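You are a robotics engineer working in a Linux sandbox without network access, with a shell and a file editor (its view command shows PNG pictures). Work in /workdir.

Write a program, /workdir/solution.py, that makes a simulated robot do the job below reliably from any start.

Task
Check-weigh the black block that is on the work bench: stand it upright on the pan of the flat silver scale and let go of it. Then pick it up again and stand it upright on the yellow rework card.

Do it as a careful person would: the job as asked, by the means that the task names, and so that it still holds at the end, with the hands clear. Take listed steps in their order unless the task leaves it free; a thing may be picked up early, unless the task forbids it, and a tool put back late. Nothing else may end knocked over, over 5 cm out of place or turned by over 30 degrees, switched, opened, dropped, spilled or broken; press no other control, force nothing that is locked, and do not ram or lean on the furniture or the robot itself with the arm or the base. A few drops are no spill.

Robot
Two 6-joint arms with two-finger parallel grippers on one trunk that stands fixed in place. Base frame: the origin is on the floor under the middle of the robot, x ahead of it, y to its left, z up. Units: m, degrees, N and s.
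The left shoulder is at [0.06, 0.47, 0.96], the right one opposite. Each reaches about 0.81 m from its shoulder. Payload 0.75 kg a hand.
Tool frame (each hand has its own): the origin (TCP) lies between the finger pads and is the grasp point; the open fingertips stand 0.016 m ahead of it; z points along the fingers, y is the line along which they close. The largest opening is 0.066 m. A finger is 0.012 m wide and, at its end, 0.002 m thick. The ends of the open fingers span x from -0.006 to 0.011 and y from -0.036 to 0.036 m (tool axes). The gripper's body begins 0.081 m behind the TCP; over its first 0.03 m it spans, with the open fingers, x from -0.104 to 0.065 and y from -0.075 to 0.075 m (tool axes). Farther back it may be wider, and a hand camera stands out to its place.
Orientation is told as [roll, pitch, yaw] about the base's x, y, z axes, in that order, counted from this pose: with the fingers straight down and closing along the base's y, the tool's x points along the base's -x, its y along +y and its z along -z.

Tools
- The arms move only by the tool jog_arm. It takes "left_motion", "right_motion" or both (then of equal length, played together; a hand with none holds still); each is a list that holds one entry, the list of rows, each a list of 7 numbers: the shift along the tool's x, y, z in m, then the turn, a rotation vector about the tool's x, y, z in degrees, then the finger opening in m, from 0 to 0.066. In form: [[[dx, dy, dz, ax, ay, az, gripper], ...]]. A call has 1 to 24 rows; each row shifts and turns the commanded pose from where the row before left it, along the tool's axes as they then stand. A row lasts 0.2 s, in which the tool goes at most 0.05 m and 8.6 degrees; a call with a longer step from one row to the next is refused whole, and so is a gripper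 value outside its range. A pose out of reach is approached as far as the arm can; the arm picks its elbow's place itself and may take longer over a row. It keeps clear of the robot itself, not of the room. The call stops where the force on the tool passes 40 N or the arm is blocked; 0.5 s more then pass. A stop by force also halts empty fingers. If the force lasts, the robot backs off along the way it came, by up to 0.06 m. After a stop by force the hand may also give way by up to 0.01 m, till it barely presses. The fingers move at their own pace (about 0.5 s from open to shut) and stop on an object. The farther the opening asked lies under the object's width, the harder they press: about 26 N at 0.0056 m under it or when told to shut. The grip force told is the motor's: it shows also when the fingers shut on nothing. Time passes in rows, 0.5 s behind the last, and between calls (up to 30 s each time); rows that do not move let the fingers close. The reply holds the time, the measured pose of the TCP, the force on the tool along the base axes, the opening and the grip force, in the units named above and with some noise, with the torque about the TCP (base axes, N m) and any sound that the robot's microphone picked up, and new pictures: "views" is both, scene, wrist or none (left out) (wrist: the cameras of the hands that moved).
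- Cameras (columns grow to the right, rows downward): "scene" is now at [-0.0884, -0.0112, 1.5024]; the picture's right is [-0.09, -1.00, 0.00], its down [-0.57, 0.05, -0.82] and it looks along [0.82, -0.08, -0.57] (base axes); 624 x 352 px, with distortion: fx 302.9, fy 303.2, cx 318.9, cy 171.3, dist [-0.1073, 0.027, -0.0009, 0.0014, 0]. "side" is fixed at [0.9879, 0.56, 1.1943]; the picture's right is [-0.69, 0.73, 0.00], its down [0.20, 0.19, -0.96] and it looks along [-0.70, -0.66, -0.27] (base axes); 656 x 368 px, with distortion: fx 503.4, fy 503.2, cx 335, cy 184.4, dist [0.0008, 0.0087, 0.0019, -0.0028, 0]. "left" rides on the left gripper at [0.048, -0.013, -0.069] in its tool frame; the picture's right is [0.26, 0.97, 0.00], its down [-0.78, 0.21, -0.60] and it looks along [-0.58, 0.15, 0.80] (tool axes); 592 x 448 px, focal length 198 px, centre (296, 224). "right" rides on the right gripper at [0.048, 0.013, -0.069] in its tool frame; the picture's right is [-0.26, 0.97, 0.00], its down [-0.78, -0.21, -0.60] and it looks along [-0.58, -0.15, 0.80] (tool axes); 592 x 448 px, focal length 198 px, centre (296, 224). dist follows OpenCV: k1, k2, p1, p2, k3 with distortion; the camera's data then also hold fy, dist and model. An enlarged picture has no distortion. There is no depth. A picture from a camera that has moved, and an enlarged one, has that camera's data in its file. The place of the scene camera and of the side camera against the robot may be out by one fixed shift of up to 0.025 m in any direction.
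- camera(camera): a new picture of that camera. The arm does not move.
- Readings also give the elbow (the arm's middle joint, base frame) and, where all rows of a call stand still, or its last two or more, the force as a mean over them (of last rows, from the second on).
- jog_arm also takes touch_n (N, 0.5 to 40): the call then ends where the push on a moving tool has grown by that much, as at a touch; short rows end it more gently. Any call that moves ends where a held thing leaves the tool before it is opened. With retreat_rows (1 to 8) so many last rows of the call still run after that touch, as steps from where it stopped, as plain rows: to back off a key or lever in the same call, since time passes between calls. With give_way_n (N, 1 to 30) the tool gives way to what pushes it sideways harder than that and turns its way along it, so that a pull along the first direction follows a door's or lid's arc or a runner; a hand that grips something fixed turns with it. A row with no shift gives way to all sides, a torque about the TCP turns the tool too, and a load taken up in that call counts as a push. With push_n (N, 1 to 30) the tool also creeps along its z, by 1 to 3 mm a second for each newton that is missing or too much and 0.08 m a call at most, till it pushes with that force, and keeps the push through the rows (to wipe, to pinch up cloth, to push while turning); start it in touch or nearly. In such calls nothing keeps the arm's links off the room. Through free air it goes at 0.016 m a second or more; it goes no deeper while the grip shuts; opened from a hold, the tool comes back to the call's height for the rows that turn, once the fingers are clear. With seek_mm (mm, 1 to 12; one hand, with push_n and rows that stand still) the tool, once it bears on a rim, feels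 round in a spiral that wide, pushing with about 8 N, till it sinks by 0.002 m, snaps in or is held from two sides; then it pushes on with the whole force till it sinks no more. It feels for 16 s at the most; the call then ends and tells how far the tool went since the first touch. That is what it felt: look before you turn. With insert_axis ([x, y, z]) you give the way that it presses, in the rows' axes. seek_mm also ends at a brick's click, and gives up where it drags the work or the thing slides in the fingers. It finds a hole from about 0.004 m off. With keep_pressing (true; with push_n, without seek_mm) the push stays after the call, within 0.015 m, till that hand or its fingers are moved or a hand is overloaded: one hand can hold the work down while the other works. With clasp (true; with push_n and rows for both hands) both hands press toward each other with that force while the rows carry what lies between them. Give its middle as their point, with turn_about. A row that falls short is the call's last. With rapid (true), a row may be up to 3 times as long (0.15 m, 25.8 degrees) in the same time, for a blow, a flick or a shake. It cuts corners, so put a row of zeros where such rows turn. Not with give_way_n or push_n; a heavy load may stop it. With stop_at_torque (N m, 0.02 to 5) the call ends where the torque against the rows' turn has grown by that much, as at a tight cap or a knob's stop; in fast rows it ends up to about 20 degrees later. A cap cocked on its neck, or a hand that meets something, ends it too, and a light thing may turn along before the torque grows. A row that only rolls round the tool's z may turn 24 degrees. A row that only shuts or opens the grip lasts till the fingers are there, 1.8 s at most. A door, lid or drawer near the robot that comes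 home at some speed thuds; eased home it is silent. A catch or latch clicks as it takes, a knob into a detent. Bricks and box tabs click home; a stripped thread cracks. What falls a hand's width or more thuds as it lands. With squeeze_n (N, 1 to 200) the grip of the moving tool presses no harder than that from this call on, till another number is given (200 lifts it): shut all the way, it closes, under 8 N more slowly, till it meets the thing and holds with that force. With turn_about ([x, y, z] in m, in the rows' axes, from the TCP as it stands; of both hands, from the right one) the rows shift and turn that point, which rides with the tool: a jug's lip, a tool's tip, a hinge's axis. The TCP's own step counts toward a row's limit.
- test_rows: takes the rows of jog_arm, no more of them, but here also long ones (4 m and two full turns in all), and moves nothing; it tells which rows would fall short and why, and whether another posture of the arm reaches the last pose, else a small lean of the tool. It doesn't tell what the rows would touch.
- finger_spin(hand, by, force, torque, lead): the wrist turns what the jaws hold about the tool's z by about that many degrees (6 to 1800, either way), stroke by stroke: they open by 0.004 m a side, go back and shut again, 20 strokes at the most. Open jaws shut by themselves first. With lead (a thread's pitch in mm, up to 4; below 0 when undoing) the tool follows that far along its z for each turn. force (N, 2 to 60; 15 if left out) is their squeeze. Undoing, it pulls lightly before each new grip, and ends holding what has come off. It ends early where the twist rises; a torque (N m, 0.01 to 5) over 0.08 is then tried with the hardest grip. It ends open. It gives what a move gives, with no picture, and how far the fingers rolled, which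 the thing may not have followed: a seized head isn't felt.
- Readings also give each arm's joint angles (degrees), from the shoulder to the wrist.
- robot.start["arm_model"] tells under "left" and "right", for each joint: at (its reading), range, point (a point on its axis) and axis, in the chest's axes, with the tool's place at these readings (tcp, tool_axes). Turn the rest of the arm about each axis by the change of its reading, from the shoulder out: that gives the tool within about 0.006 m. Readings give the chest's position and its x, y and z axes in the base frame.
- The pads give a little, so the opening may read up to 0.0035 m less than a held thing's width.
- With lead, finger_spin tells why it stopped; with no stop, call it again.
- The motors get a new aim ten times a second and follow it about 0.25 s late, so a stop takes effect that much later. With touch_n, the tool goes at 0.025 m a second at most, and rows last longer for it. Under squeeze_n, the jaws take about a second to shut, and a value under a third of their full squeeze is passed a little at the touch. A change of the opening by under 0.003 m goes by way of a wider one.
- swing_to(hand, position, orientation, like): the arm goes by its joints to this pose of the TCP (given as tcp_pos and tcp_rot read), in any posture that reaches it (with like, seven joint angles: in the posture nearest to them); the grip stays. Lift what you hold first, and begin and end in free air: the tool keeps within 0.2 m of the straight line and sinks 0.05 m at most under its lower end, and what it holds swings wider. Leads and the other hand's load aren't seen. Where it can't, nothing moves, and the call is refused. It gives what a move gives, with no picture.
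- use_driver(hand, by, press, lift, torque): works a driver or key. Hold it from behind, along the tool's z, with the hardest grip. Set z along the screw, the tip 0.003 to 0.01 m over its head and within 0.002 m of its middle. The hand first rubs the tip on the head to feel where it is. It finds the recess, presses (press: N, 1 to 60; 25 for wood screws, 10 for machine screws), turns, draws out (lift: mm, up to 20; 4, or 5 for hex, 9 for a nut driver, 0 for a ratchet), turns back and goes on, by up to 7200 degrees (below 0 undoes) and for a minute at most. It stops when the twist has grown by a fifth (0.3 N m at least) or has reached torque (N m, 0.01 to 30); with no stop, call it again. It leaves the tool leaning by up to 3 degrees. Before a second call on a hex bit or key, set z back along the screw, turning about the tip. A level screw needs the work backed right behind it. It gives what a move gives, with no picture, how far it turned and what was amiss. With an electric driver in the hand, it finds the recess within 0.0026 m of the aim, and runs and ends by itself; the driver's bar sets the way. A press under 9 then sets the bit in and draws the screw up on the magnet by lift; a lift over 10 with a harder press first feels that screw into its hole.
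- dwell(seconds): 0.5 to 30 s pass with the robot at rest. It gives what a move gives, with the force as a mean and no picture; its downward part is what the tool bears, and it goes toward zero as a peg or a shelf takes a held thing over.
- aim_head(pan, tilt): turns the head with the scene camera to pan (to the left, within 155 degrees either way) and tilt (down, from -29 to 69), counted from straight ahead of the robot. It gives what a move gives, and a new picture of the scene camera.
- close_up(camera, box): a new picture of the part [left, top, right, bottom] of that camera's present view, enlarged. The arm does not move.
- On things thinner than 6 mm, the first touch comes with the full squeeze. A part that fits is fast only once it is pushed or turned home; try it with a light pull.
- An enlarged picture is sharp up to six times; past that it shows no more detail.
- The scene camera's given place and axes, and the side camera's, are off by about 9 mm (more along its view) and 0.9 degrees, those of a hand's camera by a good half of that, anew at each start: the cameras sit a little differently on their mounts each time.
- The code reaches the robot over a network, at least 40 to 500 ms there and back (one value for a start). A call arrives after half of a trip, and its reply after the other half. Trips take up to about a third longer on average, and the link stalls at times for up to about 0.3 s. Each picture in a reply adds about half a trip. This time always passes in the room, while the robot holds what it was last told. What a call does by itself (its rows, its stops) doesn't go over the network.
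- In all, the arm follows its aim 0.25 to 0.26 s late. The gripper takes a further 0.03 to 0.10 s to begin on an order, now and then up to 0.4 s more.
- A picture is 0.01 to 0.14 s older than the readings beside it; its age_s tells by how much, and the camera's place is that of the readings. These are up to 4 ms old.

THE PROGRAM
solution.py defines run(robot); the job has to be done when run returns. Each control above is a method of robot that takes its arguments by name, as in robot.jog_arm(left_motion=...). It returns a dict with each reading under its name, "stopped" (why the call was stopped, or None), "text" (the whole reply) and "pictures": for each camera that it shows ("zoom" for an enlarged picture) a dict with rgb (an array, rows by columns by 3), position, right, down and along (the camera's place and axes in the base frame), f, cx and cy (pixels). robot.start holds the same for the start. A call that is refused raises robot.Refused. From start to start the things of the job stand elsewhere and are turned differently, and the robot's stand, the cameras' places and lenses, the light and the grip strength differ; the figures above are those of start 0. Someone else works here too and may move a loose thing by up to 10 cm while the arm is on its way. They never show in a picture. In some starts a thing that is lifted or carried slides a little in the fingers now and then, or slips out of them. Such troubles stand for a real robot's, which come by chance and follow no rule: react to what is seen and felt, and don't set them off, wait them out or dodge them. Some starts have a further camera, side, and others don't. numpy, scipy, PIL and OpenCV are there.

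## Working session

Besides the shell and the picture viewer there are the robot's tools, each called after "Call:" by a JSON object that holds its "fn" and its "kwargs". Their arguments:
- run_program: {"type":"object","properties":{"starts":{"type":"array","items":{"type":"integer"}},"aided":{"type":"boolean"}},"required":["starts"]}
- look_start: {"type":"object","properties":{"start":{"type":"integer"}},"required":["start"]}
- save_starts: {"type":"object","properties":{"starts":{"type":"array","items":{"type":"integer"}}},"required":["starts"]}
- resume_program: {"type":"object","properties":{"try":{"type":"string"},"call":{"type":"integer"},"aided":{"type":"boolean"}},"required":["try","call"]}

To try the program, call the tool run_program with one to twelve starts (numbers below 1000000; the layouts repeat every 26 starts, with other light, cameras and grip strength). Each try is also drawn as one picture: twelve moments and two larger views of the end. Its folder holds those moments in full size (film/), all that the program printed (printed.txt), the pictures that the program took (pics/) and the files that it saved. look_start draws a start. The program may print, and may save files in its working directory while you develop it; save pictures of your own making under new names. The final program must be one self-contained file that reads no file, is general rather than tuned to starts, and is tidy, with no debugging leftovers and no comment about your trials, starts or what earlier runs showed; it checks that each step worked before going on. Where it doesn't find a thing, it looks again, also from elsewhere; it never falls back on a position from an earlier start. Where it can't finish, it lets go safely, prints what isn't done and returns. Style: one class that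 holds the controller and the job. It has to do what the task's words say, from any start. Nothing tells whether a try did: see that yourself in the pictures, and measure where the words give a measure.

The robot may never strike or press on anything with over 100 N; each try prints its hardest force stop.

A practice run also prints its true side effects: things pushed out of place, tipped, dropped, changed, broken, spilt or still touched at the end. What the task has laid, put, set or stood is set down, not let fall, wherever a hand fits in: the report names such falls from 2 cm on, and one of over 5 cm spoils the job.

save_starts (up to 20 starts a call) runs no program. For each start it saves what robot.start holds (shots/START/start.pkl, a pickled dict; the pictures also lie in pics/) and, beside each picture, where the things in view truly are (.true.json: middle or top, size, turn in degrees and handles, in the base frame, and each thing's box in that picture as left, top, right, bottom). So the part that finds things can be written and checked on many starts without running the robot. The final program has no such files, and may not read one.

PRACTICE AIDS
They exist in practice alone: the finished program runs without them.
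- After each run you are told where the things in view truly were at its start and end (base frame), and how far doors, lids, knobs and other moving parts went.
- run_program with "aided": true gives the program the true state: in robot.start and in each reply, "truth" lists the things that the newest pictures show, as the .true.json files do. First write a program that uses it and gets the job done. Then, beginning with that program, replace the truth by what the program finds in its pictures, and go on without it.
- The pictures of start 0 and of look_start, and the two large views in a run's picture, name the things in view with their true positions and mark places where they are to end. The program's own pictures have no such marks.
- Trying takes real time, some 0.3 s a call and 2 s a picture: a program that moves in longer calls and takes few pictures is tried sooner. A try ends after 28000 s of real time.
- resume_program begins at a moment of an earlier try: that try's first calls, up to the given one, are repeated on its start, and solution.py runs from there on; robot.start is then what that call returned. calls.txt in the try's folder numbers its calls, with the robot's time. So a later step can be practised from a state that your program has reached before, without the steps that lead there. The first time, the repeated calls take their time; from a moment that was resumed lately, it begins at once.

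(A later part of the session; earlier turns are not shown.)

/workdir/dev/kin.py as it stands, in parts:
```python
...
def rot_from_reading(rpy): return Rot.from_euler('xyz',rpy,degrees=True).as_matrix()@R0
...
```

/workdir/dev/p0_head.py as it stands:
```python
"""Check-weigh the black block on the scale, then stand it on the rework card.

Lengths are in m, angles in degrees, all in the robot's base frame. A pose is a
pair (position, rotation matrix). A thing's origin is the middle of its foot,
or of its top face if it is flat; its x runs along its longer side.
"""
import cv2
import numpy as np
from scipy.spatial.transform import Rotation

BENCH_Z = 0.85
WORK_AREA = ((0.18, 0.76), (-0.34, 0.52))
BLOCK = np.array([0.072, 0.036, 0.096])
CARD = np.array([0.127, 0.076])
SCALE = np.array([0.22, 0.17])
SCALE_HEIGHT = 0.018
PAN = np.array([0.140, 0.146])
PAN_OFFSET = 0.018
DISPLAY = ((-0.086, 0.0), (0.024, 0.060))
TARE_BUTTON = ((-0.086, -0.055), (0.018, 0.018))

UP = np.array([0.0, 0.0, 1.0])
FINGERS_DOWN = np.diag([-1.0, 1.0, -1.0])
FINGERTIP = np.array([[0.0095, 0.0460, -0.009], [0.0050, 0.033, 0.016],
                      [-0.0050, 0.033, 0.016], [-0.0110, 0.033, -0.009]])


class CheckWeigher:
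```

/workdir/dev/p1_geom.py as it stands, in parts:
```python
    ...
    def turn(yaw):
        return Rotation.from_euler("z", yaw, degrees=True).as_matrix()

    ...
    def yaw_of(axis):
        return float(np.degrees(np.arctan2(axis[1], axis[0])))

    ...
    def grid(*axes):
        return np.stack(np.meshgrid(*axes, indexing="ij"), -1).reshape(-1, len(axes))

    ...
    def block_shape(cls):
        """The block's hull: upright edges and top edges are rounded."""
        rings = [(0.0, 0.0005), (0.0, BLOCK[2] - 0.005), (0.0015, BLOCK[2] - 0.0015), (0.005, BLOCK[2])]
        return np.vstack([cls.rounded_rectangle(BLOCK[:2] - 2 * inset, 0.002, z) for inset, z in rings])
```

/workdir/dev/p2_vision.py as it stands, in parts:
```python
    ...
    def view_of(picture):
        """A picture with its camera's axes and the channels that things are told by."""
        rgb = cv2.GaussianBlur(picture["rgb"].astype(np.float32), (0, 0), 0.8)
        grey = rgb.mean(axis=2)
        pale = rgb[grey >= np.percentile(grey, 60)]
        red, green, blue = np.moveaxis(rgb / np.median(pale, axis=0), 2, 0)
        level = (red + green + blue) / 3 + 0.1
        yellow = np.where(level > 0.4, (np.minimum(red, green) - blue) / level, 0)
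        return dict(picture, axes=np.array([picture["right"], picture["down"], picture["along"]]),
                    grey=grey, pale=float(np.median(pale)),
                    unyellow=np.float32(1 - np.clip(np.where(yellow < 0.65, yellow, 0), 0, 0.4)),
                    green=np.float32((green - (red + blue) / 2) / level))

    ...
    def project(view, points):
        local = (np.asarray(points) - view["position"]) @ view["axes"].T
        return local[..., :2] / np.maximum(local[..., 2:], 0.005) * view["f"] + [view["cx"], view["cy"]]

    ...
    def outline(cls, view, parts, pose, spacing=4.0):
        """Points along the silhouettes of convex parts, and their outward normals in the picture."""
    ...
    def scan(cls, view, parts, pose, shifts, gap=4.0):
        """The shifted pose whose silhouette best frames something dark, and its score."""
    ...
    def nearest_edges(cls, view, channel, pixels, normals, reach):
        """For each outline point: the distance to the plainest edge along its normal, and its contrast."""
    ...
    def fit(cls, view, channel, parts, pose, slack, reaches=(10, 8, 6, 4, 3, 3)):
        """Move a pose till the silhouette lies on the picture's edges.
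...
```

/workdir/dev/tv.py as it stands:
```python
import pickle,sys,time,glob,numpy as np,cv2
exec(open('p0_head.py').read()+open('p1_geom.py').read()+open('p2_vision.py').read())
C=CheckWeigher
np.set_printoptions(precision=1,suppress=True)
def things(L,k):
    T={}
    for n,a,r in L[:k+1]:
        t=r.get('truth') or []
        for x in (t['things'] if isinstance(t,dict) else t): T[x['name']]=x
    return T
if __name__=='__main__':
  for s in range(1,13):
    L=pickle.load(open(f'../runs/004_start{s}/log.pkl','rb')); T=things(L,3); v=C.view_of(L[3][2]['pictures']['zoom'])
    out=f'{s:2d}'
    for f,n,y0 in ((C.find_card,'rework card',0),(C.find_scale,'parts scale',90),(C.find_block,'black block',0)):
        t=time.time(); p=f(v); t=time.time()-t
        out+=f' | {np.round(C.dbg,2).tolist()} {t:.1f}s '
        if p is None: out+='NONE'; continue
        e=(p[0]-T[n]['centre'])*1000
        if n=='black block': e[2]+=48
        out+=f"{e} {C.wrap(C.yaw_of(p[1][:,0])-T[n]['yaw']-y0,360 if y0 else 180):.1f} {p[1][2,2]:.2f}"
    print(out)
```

Call:
{"fn": "run_program", "kwargs": {"starts": [1,21], "aided": true}}

```text
start 1: the program ran to its end; ended at 15 s after 11 calls; force stops 0; side effects: none; picture: runs/005_start1/film.png
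truly, at the start (base frame, m): black block middle [0.358, 0.067, 0.898], turned -59.0 degrees; parts scale pan top [0.548, 0.174, 0.868], turned -90.0 degrees; rework card middle [0.604, -0.053, 0.85], turned -137.0 degrees; parts scale tare button middle [0.444, 0.119, 0.869], slid to -0.0 (shut 0.0, open 0.002); parts scale middle [0.53, 0.174, 0.859], turned -90.0 degrees; pivot bush middle [0.678, -0.208, 0.863], turned -50.0 degrees; pivot bush middle [0.677, -0.253, 0.864], turned -76.0 degrees; parts bin middle [0.71, -0.22, 0.885], turned -90.0 degrees; pivot bush middle [0.722, -0.184, 0.864], turned -131.0 degrees; pivot bush middle [0.724, -0.239, 0.864], turned 34.0 degrees
truly, at the end (base frame, m): black block middle [0.358, 0.067, 0.898], turned -59.0 degrees; parts scale pan top [0.548, 0.174, 0.868], turned -90.0 degrees; rework card middle [0.604, -0.053, 0.85], turned -137.0 degrees; plug gauge middle [0.626, 0.529, 0.856], turned -78.0 degrees; oil cup middle [0.61, -0.62, 0.885], turned -90.0 degrees; stop button middle [0.725, -0.47, 0.943], slid to -0.0 (shut 0.0, open 0.004); line start button middle [0.725, -0.375, 0.943], slid to -0.0 (shut 0.0, open 0.004); parts scale middle [0.53, 0.174, 0.859], turned -90.0 degrees; reset button middle [0.725, -0.565, 0.943], slid to -0.0 (shut 0.0, open 0.004); parts scale tare button middle [0.444, 0.119, 0.869], slid to -0.0 (shut 0.0, open 0.002); emergency stop button middle [0.725, -0.662, 0.965], slid to 0.0 (shut 0.0, open 0.007); pivot bush middle [0.677, -0.253, 0.864], turned -76.0 degrees
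truly, parts that move: parts scale tare button slides from 0 (shut) to 2 (open) mm: -0 at the start, -0 to -0 on the way, -0 at the end; stop button slides from 0 (shut) to 4 (open) mm: -0 at the start, -0 to -0 on the way, -0 at the end; line start button slides from 0 (shut) to 4 (open) mm: -0 at the start, -0 to -0 on the way, -0 at the end; reset button slides from 0 (shut) to 4 (open) mm: -0 at the start, -0 to -0 on the way, -0 at the end; emergency stop button slides from 0 (shut) to 7 (open) mm: 0 at the start, 0 to 0 on the way, 0 at the end
47 [255. 255. 159.] [193. 180. 150.] (350, 624, 3)
35 [255. 253. 145.] [180. 167. 139.] (350, 624, 3)
22 [255. 251. 143.] [182. 168. 138.] (350, 624, 3)
60 [255. 251. 142.] [180. 167. 138.] (350, 624, 3)

start 21: the program ran to its end; ended at 12 s after 11 calls; force stops 0; side effects: none; picture: runs/005_start21/film.png
truly, at the start (base frame, m): black block middle [0.334, -0.176, 0.898], turned -13.0 degrees; parts scale pan top [0.548, 0.126, 0.868], turned -90.0 degrees; rework card middle [0.48, -0.085, 0.85], turned -109.0 degrees; parts scale tare button middle [0.444, 0.071, 0.869], slid to -0.0 (shut 0.0, open 0.002); parts scale middle [0.53, 0.126, 0.859], turned -90.0 degrees; pivot bush middle [0.648, -0.172, 0.863], turned -70.0 degrees; pivot bush middle [0.652, -0.142, 0.863], turned -90.0 degrees; pivot bush middle [0.678, -0.158, 0.863], turned -50.0 degrees; pivot bush middle [0.677, -0.203, 0.864], turned -76.0 degrees
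truly, at the end (base frame, m): black block middle [0.334, -0.176, 0.898], turned -13.0 degrees; parts scale pan top [0.548, 0.126, 0.868], turned -90.0 degrees; rework card middle [0.48, -0.085, 0.85], turned -109.0 degrees; oil cup middle [0.61, -0.57, 0.885], turned -90.0 degrees; plug gauge middle [0.626, 0.481, 0.856], turned -78.0 degrees; stop button middle [0.725, -0.42, 0.943], slid to -0.0 (shut 0.0, open 0.004); reset button middle [0.725, -0.515, 0.943], slid to -0.0 (shut 0.0, open 0.004); line start button middle [0.725, -0.325, 0.943], slid to -0.0 (shut 0.0, open 0.004); emergency stop button middle [0.725, -0.612, 0.965], slid to 0.0 (shut 0.0, open 0.007); parts scale middle [0.53, 0.126, 0.859], turned -90.0 degrees
truly, parts that move: parts scale tare button slides from 0 (shut) to 2 (open) mm: -0 at the start, -0 to -0 on the way, -0 at the end; stop button slides from 0 (shut) to 4 (open) mm: -0 at the start, -0 to -0 on the way, -0 at the end; reset button slides from 0 (shut) to 4 (open) mm: -0 at the start, -0 to -0 on the way, -0 at the end; line start button slides from 0 (shut) to 4 (open) mm: -0 at the start, -0 to -0 on the way, -0 at the end; emergency stop button slides from 0 (shut) to 7 (open) mm: 0 at the start, 0 to 0 on the way, 0 at the end
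47 [246. 240. 166.] [181. 167. 149.] (350, 624, 3)
35 [245. 238. 163.] [179. 165. 146.] (350, 624, 3)
22 [245. 244. 176.] [186. 172. 153.] (350, 624, 3)
60 [243. 225. 140.] [164. 150. 133.] (350, 624, 3)
```

```bash
cd /workdir/dev && python3 - <<'E'
s=open('p2_vision.py').read()
s=s.replace('''        yellow = np.where(level > 0.4, (np.minimum(red, green) - blue) / level, 0)
''','''        yellow = np.where(blue > 0.65, (np.minimum(red, green) - blue) / level, 0)
''').replace('np.clip(np.where(yellow < 0.65, yellow, 0), 0, 0.4)','np.clip(yellow, 0, 0.4)')
open('p2_vision.py','w').write(s)
E
python3 tv.py | cut -c1-70
cat > tf.py <<'E'
from tv import *
from kin import rot_from_reading
from scipy.optimize import minimize
data=[]
for s in range(1,13):
    L=pickle.load(open(f'../runs/004_start{s}/log.pkl','rb')); r=L[1][2]
    for h in ('left','right'):
        data.append((h,C.view_of(r['pictures'][h]),(np.array(r[h+'_tcp_pos']),rot_from_reading(r[h+'_tcp_rot']))))
def parts(F): return [F,F*[1,-1,1]]
def cal(v,pose,F):
    a=np.arange(-.014,.0141,.002)
    p,sc=C.scan(v,parts(F),pose,C.grid(a,a,a),3)
    p,sh=C.fit(v,'dark',parts(F),p,[.01,.01,.01,.5,.5,.5],reaches=(6,5,4,3,3))
    return p,sc,sh
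F=FINGERTIP.copy()
def resid(F,poses):
    out=[]
    for (h,v,pose),p in zip(data,poses):
        pts,n=C.outline(v,parts(F),p,2); o,pl,seen=C.nearest_edges(v,'dark',C.project(v,pts),n,5)
        out.append(np.mean(1-pl*np.exp(-.5*(o/1.0)**2)*(pl>.5)))
    return np.mean(out)
def mk(x): return np.array([[x[0],x[1],-.009],[x[2],.033,.016],[x[3],.033,.016],[x[4],.033,-.009]])
x=np.array([.0095,.046,.005,-.005,-.011])
for it in range(4):
    poses=[cal(v,pose,mk(x))[0] for h,v,pose in data]
    r=minimize(lambda y: resid(mk(y/1000),poses),x*1000,method='Nelder-Mead',options=dict(maxfev=150,initial_simplex=x*1000+np.vstack([np.zeros(5),np.eye(5)*[1,2,.5,.5,1]]))); x=r.x/1000; print((x*1000).round(2).tolist(),r.fun)
D=[];ims=[]
for h,v,pose in data:
    p,sc,sh=cal(v,pose,mk(x)); d=pose[1].T@(p[0]-pose[0])*1000; D.append(d*[1,1 if h=='left' else -1,1])
    print(h,d,round(sc,2),round(sh,2),end=' ; ')
    im=cv2.resize(v['rgb'][125:285,150:440,::-1],None,fx=2,fy=2)
    for u in C.project(v,C.outline(v,parts(mk(x)),p)[0]): cv2.circle(im,(int((u[0]-150+.5)*2),int((u[1]-125+.5)*2)),1,(0,255,0),-1)
    ims.append(im)
print(np.mean(D,0),np.std(D,0))
cv2.imwrite('s.png',np.vstack([np.hstack(ims[i:i+3]) for i in (0,3)]))
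E
python3 tf.py
```

```text
 1 | [0.02, 0.26, 0.0] 0.3s NONE | [0.84, 0.86, -0.0] 1.6s [  4.8 -19.
 2 | [0.22, 1.0, 0.01] 0.2s [-1.6  5.6  0. ] 0.5 1.00 | [0.86, 0.92, -
 3 | [0.2, 1.0, 0.01] 0.2s [-0.2 -5.5  0. ] 0.3 1.00 | [0.94, 1.0, -0.
 4 | [0.18, 0.98, 0.03] 0.2s [29.2 -8.4  0. ] 0.8 1.00 | [1.02, 0.94, 
 5 | [0.26, 1.0, 0.02] 0.2s [-3.   4.3  0. ] -0.3 1.00 | [0.99, 0.87, 
 6 | [0.18, 1.0, 0.01] 0.2s [-1.  22.3  0. ] 1.4 1.00 | [0.91, 0.79, -
 7 | [0.19, 1.0, 0.01] 0.2s [-2.2 15.2  0. ] 0.3 1.00 | [0.61, 0.72, -
 8 | [0.14, 1.0, 0.02] 0.2s [33.1 -7.4  0. ] -0.5 1.00 | [1.18, 1.0, 0
 9 | [0.14, 0.81, 0.02] 0.2s [ 9.1 16.9  0. ] -1.0 1.00 | [0.73, 0.88,
10 | [0.2, 1.0, 0.01] 0.2s [-7.2 12.2  0. ] 0.3 1.00 | [1.0, 0.92, -0.
11 | [0.27, 0.86, 0.0] 0.2s [-26.2   4.1   0. ] 2.3 1.00 | [0.81, 1.0,
12 | [0.16, 1.0, 0.02] 0.3s [12.   8.8  0. ] 0.3 1.00 | [0.95, 0.91, -
[9.41, 46.13, 5.02, -5.32, -10.0] 0.43010818570489834
[9.4, 46.16, 5.01, -5.34, -9.82] 0.4195995285236053
[9.42, 46.12, 5.01, -5.33, -9.76] 0.4191588847599202
[9.41, 46.16, 4.99, -5.31, -9.74] 0.4183711496544791
left [ 1.3  2.2 -0.7] 0.65 0.67 ; right [ 3.   3.7 -1.2] 0.61 0.65 ; left [-1.4  1.2  1.5] 0.55 0.62 ; right [3.2 0.2 4.3] 0.63 0.65 ; left [ 6.4 -3.1 -2.8] 0.64 0.65 ; right [ 6.3  4.3 -7. ] 0.65 0.66 ; left [-1.7  1.7  6.2] 0.62 0.65 ; right [4.5 1.6 2. ] 0.61 0.66 ; left [ 9.8  1.2 -1.8] 0.62 0.65 ; right [ 3.2  3.  -1.2] 0.57 0.67 ; left [ 3.7  4.5 -0.5] 0.65 0.61 ; right [ 6.1  4.3 -6.9] 0.64 0.67 ; left [1.7 1.7 2.5] 0.65 0.64 ; right [ 8.9 -5.4 -9.5] 0.53 0.62 ; left [ 3.6 -3.6  1.4] 0.67 0.67 ; right [ 6.5 -1.4 -2. ] 0.61 0.65 ; left [ 3.8 -4.2 -0.7] 0.6 0.64 ; right [1.3 2.8 6.4] 0.64 0.64 ; left [ 4.5  0.1 -3.8] 0.67 0.66 ; right [11.  -6.4 -3. ] 0.56 0.58 ; left [ 2.  -3.   6.8] 0.65 0.65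 ; right [ 4.4 -1.2 -0.9] 0.59 0.65 ; left [ 7.4 -0.5 -0.3] 0.65 0.65 ; right [ 7.  -1.3  1.8] 0.57 0.64 ; [ 4.4 -0.3 -0.4] [3.1 3.1 4. ]
```

View /workdir/dev/s.png

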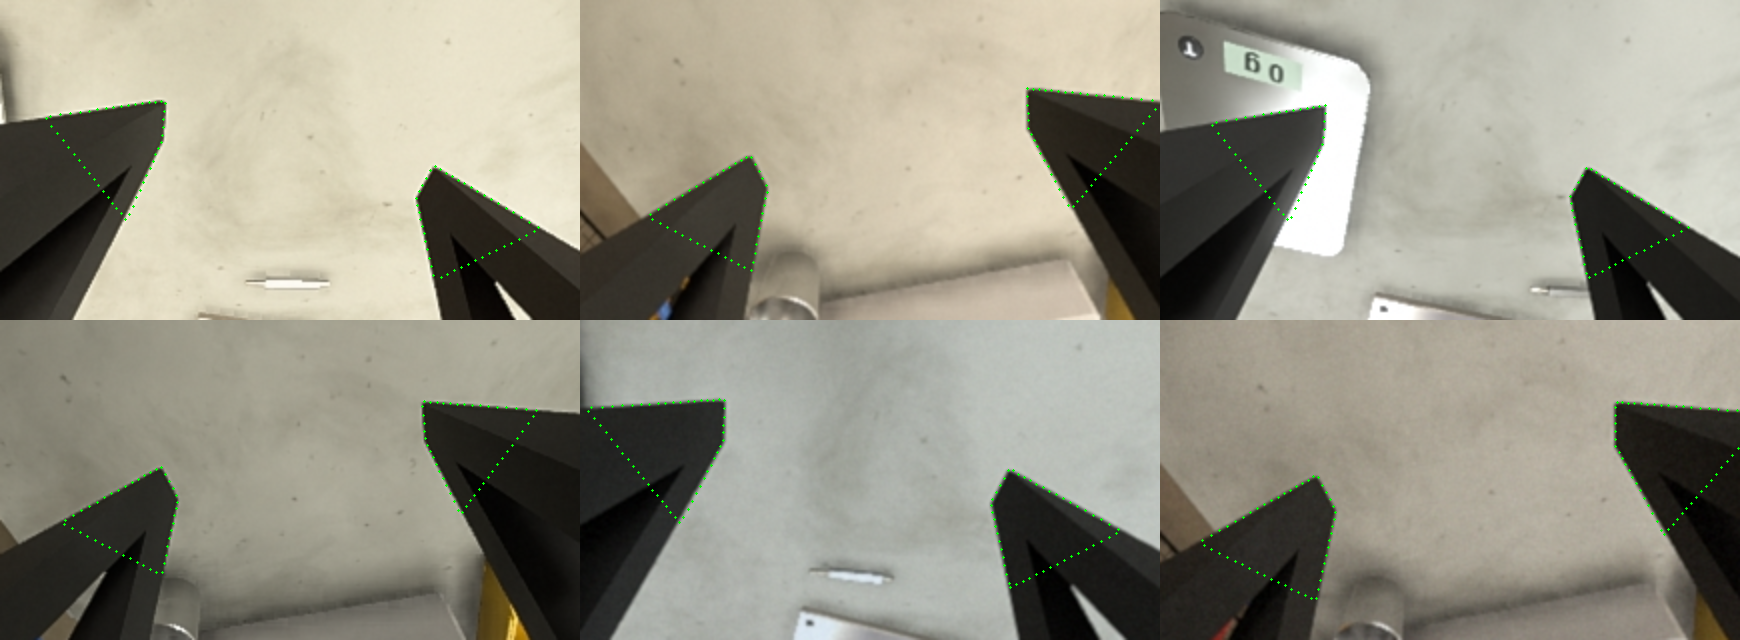

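```bash
cd /workdir/dev && python3 - <<'E'
s=open('p0_head.py').read()
a=s.index('FINGERTIP'); b=s.index('\n\n\nclass')
s=s[:a]+'''FINGERTIP = np.array([[0.0135, 0.0462, -0.009], [0.0091, 0.033, 0.016],
                      [-0.0012, 0.033, 0.016], [-0.0057, 0.033, -0.009]])'''+s[b:]
open('p0_head.py','w').write(s)
E
cat > th.py <<'E'
from tv import *
from kin import rot_from_reading
from scipy.spatial.transform import Rotation as Rot
def parts(F): return [F,F*[1,-1,1]]
def cal(v,pose):
    a=np.arange(-.014,.0141,.002)
    p,sc=C.scan(v,parts(FINGERTIP),pose,C.grid(a,a,a),3)
    p,sh=C.fit(v,'dark',parts(FINGERTIP),p,[.01,.01,.01,.5,.5,.5],reaches=(6,5,4,3,3))
    R=p[1]; return R.T@(v['position']-p[0]), v['axes']@R
def hv(r,h,m):
    t,R=np.array(r[h+'_tcp_pos']),rot_from_reading(r[h+'_tcp_rot'])
    v=C.view_of(r['pictures'][h]); v['position']=t+R@m[0]; v['axes']=m[1]@R.T
    F=FINGERTIP.copy(); F[[0,3]]=F[[1,2]]+2.6*(F[[0,3]]-F[[1,2]]); F[:,1]+=(r[h+'_grip_width']-.066)/2
    mask=np.zeros(v['grey'].shape,np.uint8)
    for P in parts(F): cv2.fillPoly(mask,[np.int32(C.project(v,t+P@R.T))],1)
    v['hidden']=cv2.dilate(mask,np.ones((7,7)))>0
    return v,t,R
ims=[]
for run,ks in [('003_start0',(4,5,7,8,9,11,13,15,16))]+[(f'004_start{s}',(4,5)) for s in range(1,13)]:
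    L=pickle.load(open(f'../runs/{run}/log.pkl','rb'))
    h=[k for k in L[4][2]['pictures'] if k in('left','right')][0]
    r=L[0 if run[2]=='3' else 1][2]
    m=cal(C.view_of(r['pictures'][h]),(np.array(r[h+'_tcp_pos']),rot_from_reading(r[h+'_tcp_rot'])))
    for k in ks:
        b=things(L,k)['black block']; v,t,R=hv(L[k][2],h,m); t0=time.time()
        pose=(np.array(b['centre'])-[0,0,.048],C.turn(b['yaw'])); S=[C.block_shape()]
        a=np.arange(-.06,.0601,.004)
        p,sc=C.scan(v,S,pose,C.grid(a,a,[-.015,0,.015]),5)
        p,sh=C.fit(v,'dark',S,p,[.02,.02,.012,4,4,5],reaches=(14,12,10,8,6,4,3,3))
        hd=C.yaw_of(R[:,1])-90; Hd=C.turn(hd)
        top=lambda p:p[0]+p[1][:,2]*.065
        print(run,k,h,'hd %4.0f'%hd,'d(along,lat,z)',Hd.T@(top(p)-top(pose))*1000,'rot',Hd.T@np.degrees(Rot.from_matrix(p[1]@pose[1].T).as_rotvec()),'%.2f %.2f %.1fs'%(sc,sh,time.time()-t0))
        im=v['rgb'][:,:,::-1].copy(); im[v['hidden'],2]=90
        for u in C.project(v,C.outline(v,S,p,5)[0]): cv2.circle(im,(int(u[0]+.5),int(u[1]+.5)),1,(0,255,0),-1)
        ims.append(im[:300,170:430])
ims+=[0*ims[0]]*2
cv2.imwrite('s.png',np.vstack([np.hstack(ims[i:i+7]) for i in range(0,35,7)]))
E
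python3 th.py
```

```text
003_start0 4 left hd  -38 d(along,lat,z) [ 17.2 -11.8   2.7] rot [ 4.6 -1.2 -3.1] 0.86 0.92 0.0s
003_start0 5 left hd  -38 d(along,lat,z) [ 10.  -17.5   3.4] rot [ 4.4 -1.7 -3.7] 0.77 0.91 0.0s
003_start0 7 left hd  -38 d(along,lat,z) [  7.  -19.1   1.2] rot [ 3.9 -3.7 -2.9] 0.72 0.80 0.0s
003_start0 8 left hd  -38 d(along,lat,z) [  3.4 -20.3   3.5] rot [ 3.3 -0.3 -5. ] 0.57 0.73 0.0s
003_start0 9 left hd  -38 d(along,lat,z) [  3.1 -21.6   4.8] rot [ 4.  -3.2 -9. ] 0.44 0.81 0.0s
003_start0 11 left hd  -23 d(along,lat,z) [ 3.5 -9.6  5.6] rot [ 3.  -0.9 -3.8] 0.59 0.83 0.0s
003_start0 13 left hd  -23 d(along,lat,z) [ 3.7 -8.6  4.9] rot [ 2.8 -1.6 -0.8] 0.54 0.82 0.0s
003_start0 15 left hd  -23 d(along,lat,z) [  3.3 -10.5   2.3] rot [ 5.  -2.7 -5.2] 0.53 0.82 0.0s
003_start0 16 left hd  -23 d(along,lat,z) [ 9.8 -5.   5.4] rot [ 4.9 -1.  -3.3] 0.84 0.91 0.0s
004_start1 4 left hd  -59 d(along,lat,z) [ 9.9 -5.1  1.8] rot [-1.  -2.   0.4] 0.84 0.99 0.0s
004_start1 5 left hd  -59 d(along,lat,z) [ 6.4 -1.8  0.5] rot [-0.6 -2.1  0.9] 0.74 0.91 0.0s
004_start2 4 left hd   22 d(along,lat,z) [ 3.4 -4.6 -5.8] rot [ 0.2  1.  -1.9] 0.91 0.92 0.0s
004_start2 5 left hd   22 d(along,lat,z) [ 1.8 -2.6 -5.4] rot [ 0.3  0.1 -2. ] 0.85 0.88 0.0s
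004_start3 4 right hd   82 d(along,lat,z) [ 8.5 -0.9 -4.2] rot [-0.8  0.6  1.3] 0.78 0.91 0.0s
004_start3 5 right hd   82 d(along,lat,z) [ 5.6 -0.7 -2.4] rot [-0.7 -1.1  1.3] 0.61 0.94 0.0s
004_start4 4 left hd  -25 d(along,lat,z) [16.6  8.3 -8.3] rot [-3.7 -3.2  1. ] 0.55 0.95 0.1s
004_start4 5 left hd  -25 d(along,lat,z) [30.9 10.9 -9.3] rot [-2.8 -1.3 -1.2] 0.45 0.63 0.1s
004_start5 4 left hd   23 d(along,lat,z) [  3.4 -13.2  -4.2] rot [-3.  -0.6  3. ] 0.79 0.92 0.0s
004_start5 5 left hd   23 d(along,lat,z) [ -1.9 -10.5  -2.6] rot [-2.7 -2.2  2.4] 0.63 0.82 0.0s
004_start6 4 right hd   60 d(along,lat,z) [5.5 5.7 0.5] rot [ 2.8 -1.1 -2.2] 0.70 0.89 0.0s
004_start6 5 right hd   60 d(along,lat,z) [2.6 2.9 0.6] rot [ 2.9 -0.5 -2.6] 0.57 0.90 0.0s
004_start7 4 left hd  -90 d(along,lat,z) [8.3 2.6 3. ] rot [ 0.9 -2.5  0.4] 0.66 1.00 0.0s
004_start7 5 left hd  -91 d(along,lat,z) [4.4 3.3 2.3] rot [ 1.4 -3.6  1.1] 0.55 0.97 0.1s
004_start8 4 right hd   38 d(along,lat,z) [ 4.4 16.9 -2.6] rot [1.4 2.  0.7] 0.46 0.92 0.0s
004_start8 5 right hd   39 d(along,lat,z) [ 0.8 14.3 -1.9] rot [1.6 1.5 0.7] 0.40 0.90 0.1s
004_start9 4 left hd  -14 d(along,lat,z) [ 7.9  6.  -8.4] rot [ 2.1  1.6 -1.1] 0.99 1.00 0.0s
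004_start9 5 left hd  -14 d(along,lat,z) [ 5.3  6.7 -7. ] rot [ 2.3  0.4 -1.1] 0.89 0.91 0.0s
004_start10 4 right hd    8 d(along,lat,z) [  6.9 -10.8 -14. ] rot [-1.9 -0.8  0.5] 0.57 0.88 0.0s
004_start10 5 right hd    8 d(along,lat,z) [  6.1 -13.1 -11.2] rot [-5.9 -0.9  0.7] 0.49 0.93 0.0s
004_start11 4 right hd   39 d(along,lat,z) [ 8.6  2.8 -2.4] rot [-0.3  0.4  1.4] 0.94 0.98 0.0s
004_start11 5 right hd   39 d(along,lat,z) [ 5.   1.9 -1.7] rot [-0.3 -1.1  1.2] 0.75 0.86 0.0s
004_start12 4 left hd -121 d(along,lat,z) [ 4.5 -0.6 -8.2] rot [-1.3  0.8  1.7] 0.57 0.90 0.0s
004_start12 5 left hd -122 d(along,lat,z) [ 1.  -0.5 -6.2] rot [-1.4  3.1  2.3] 0.48 0.90 0.0s
```

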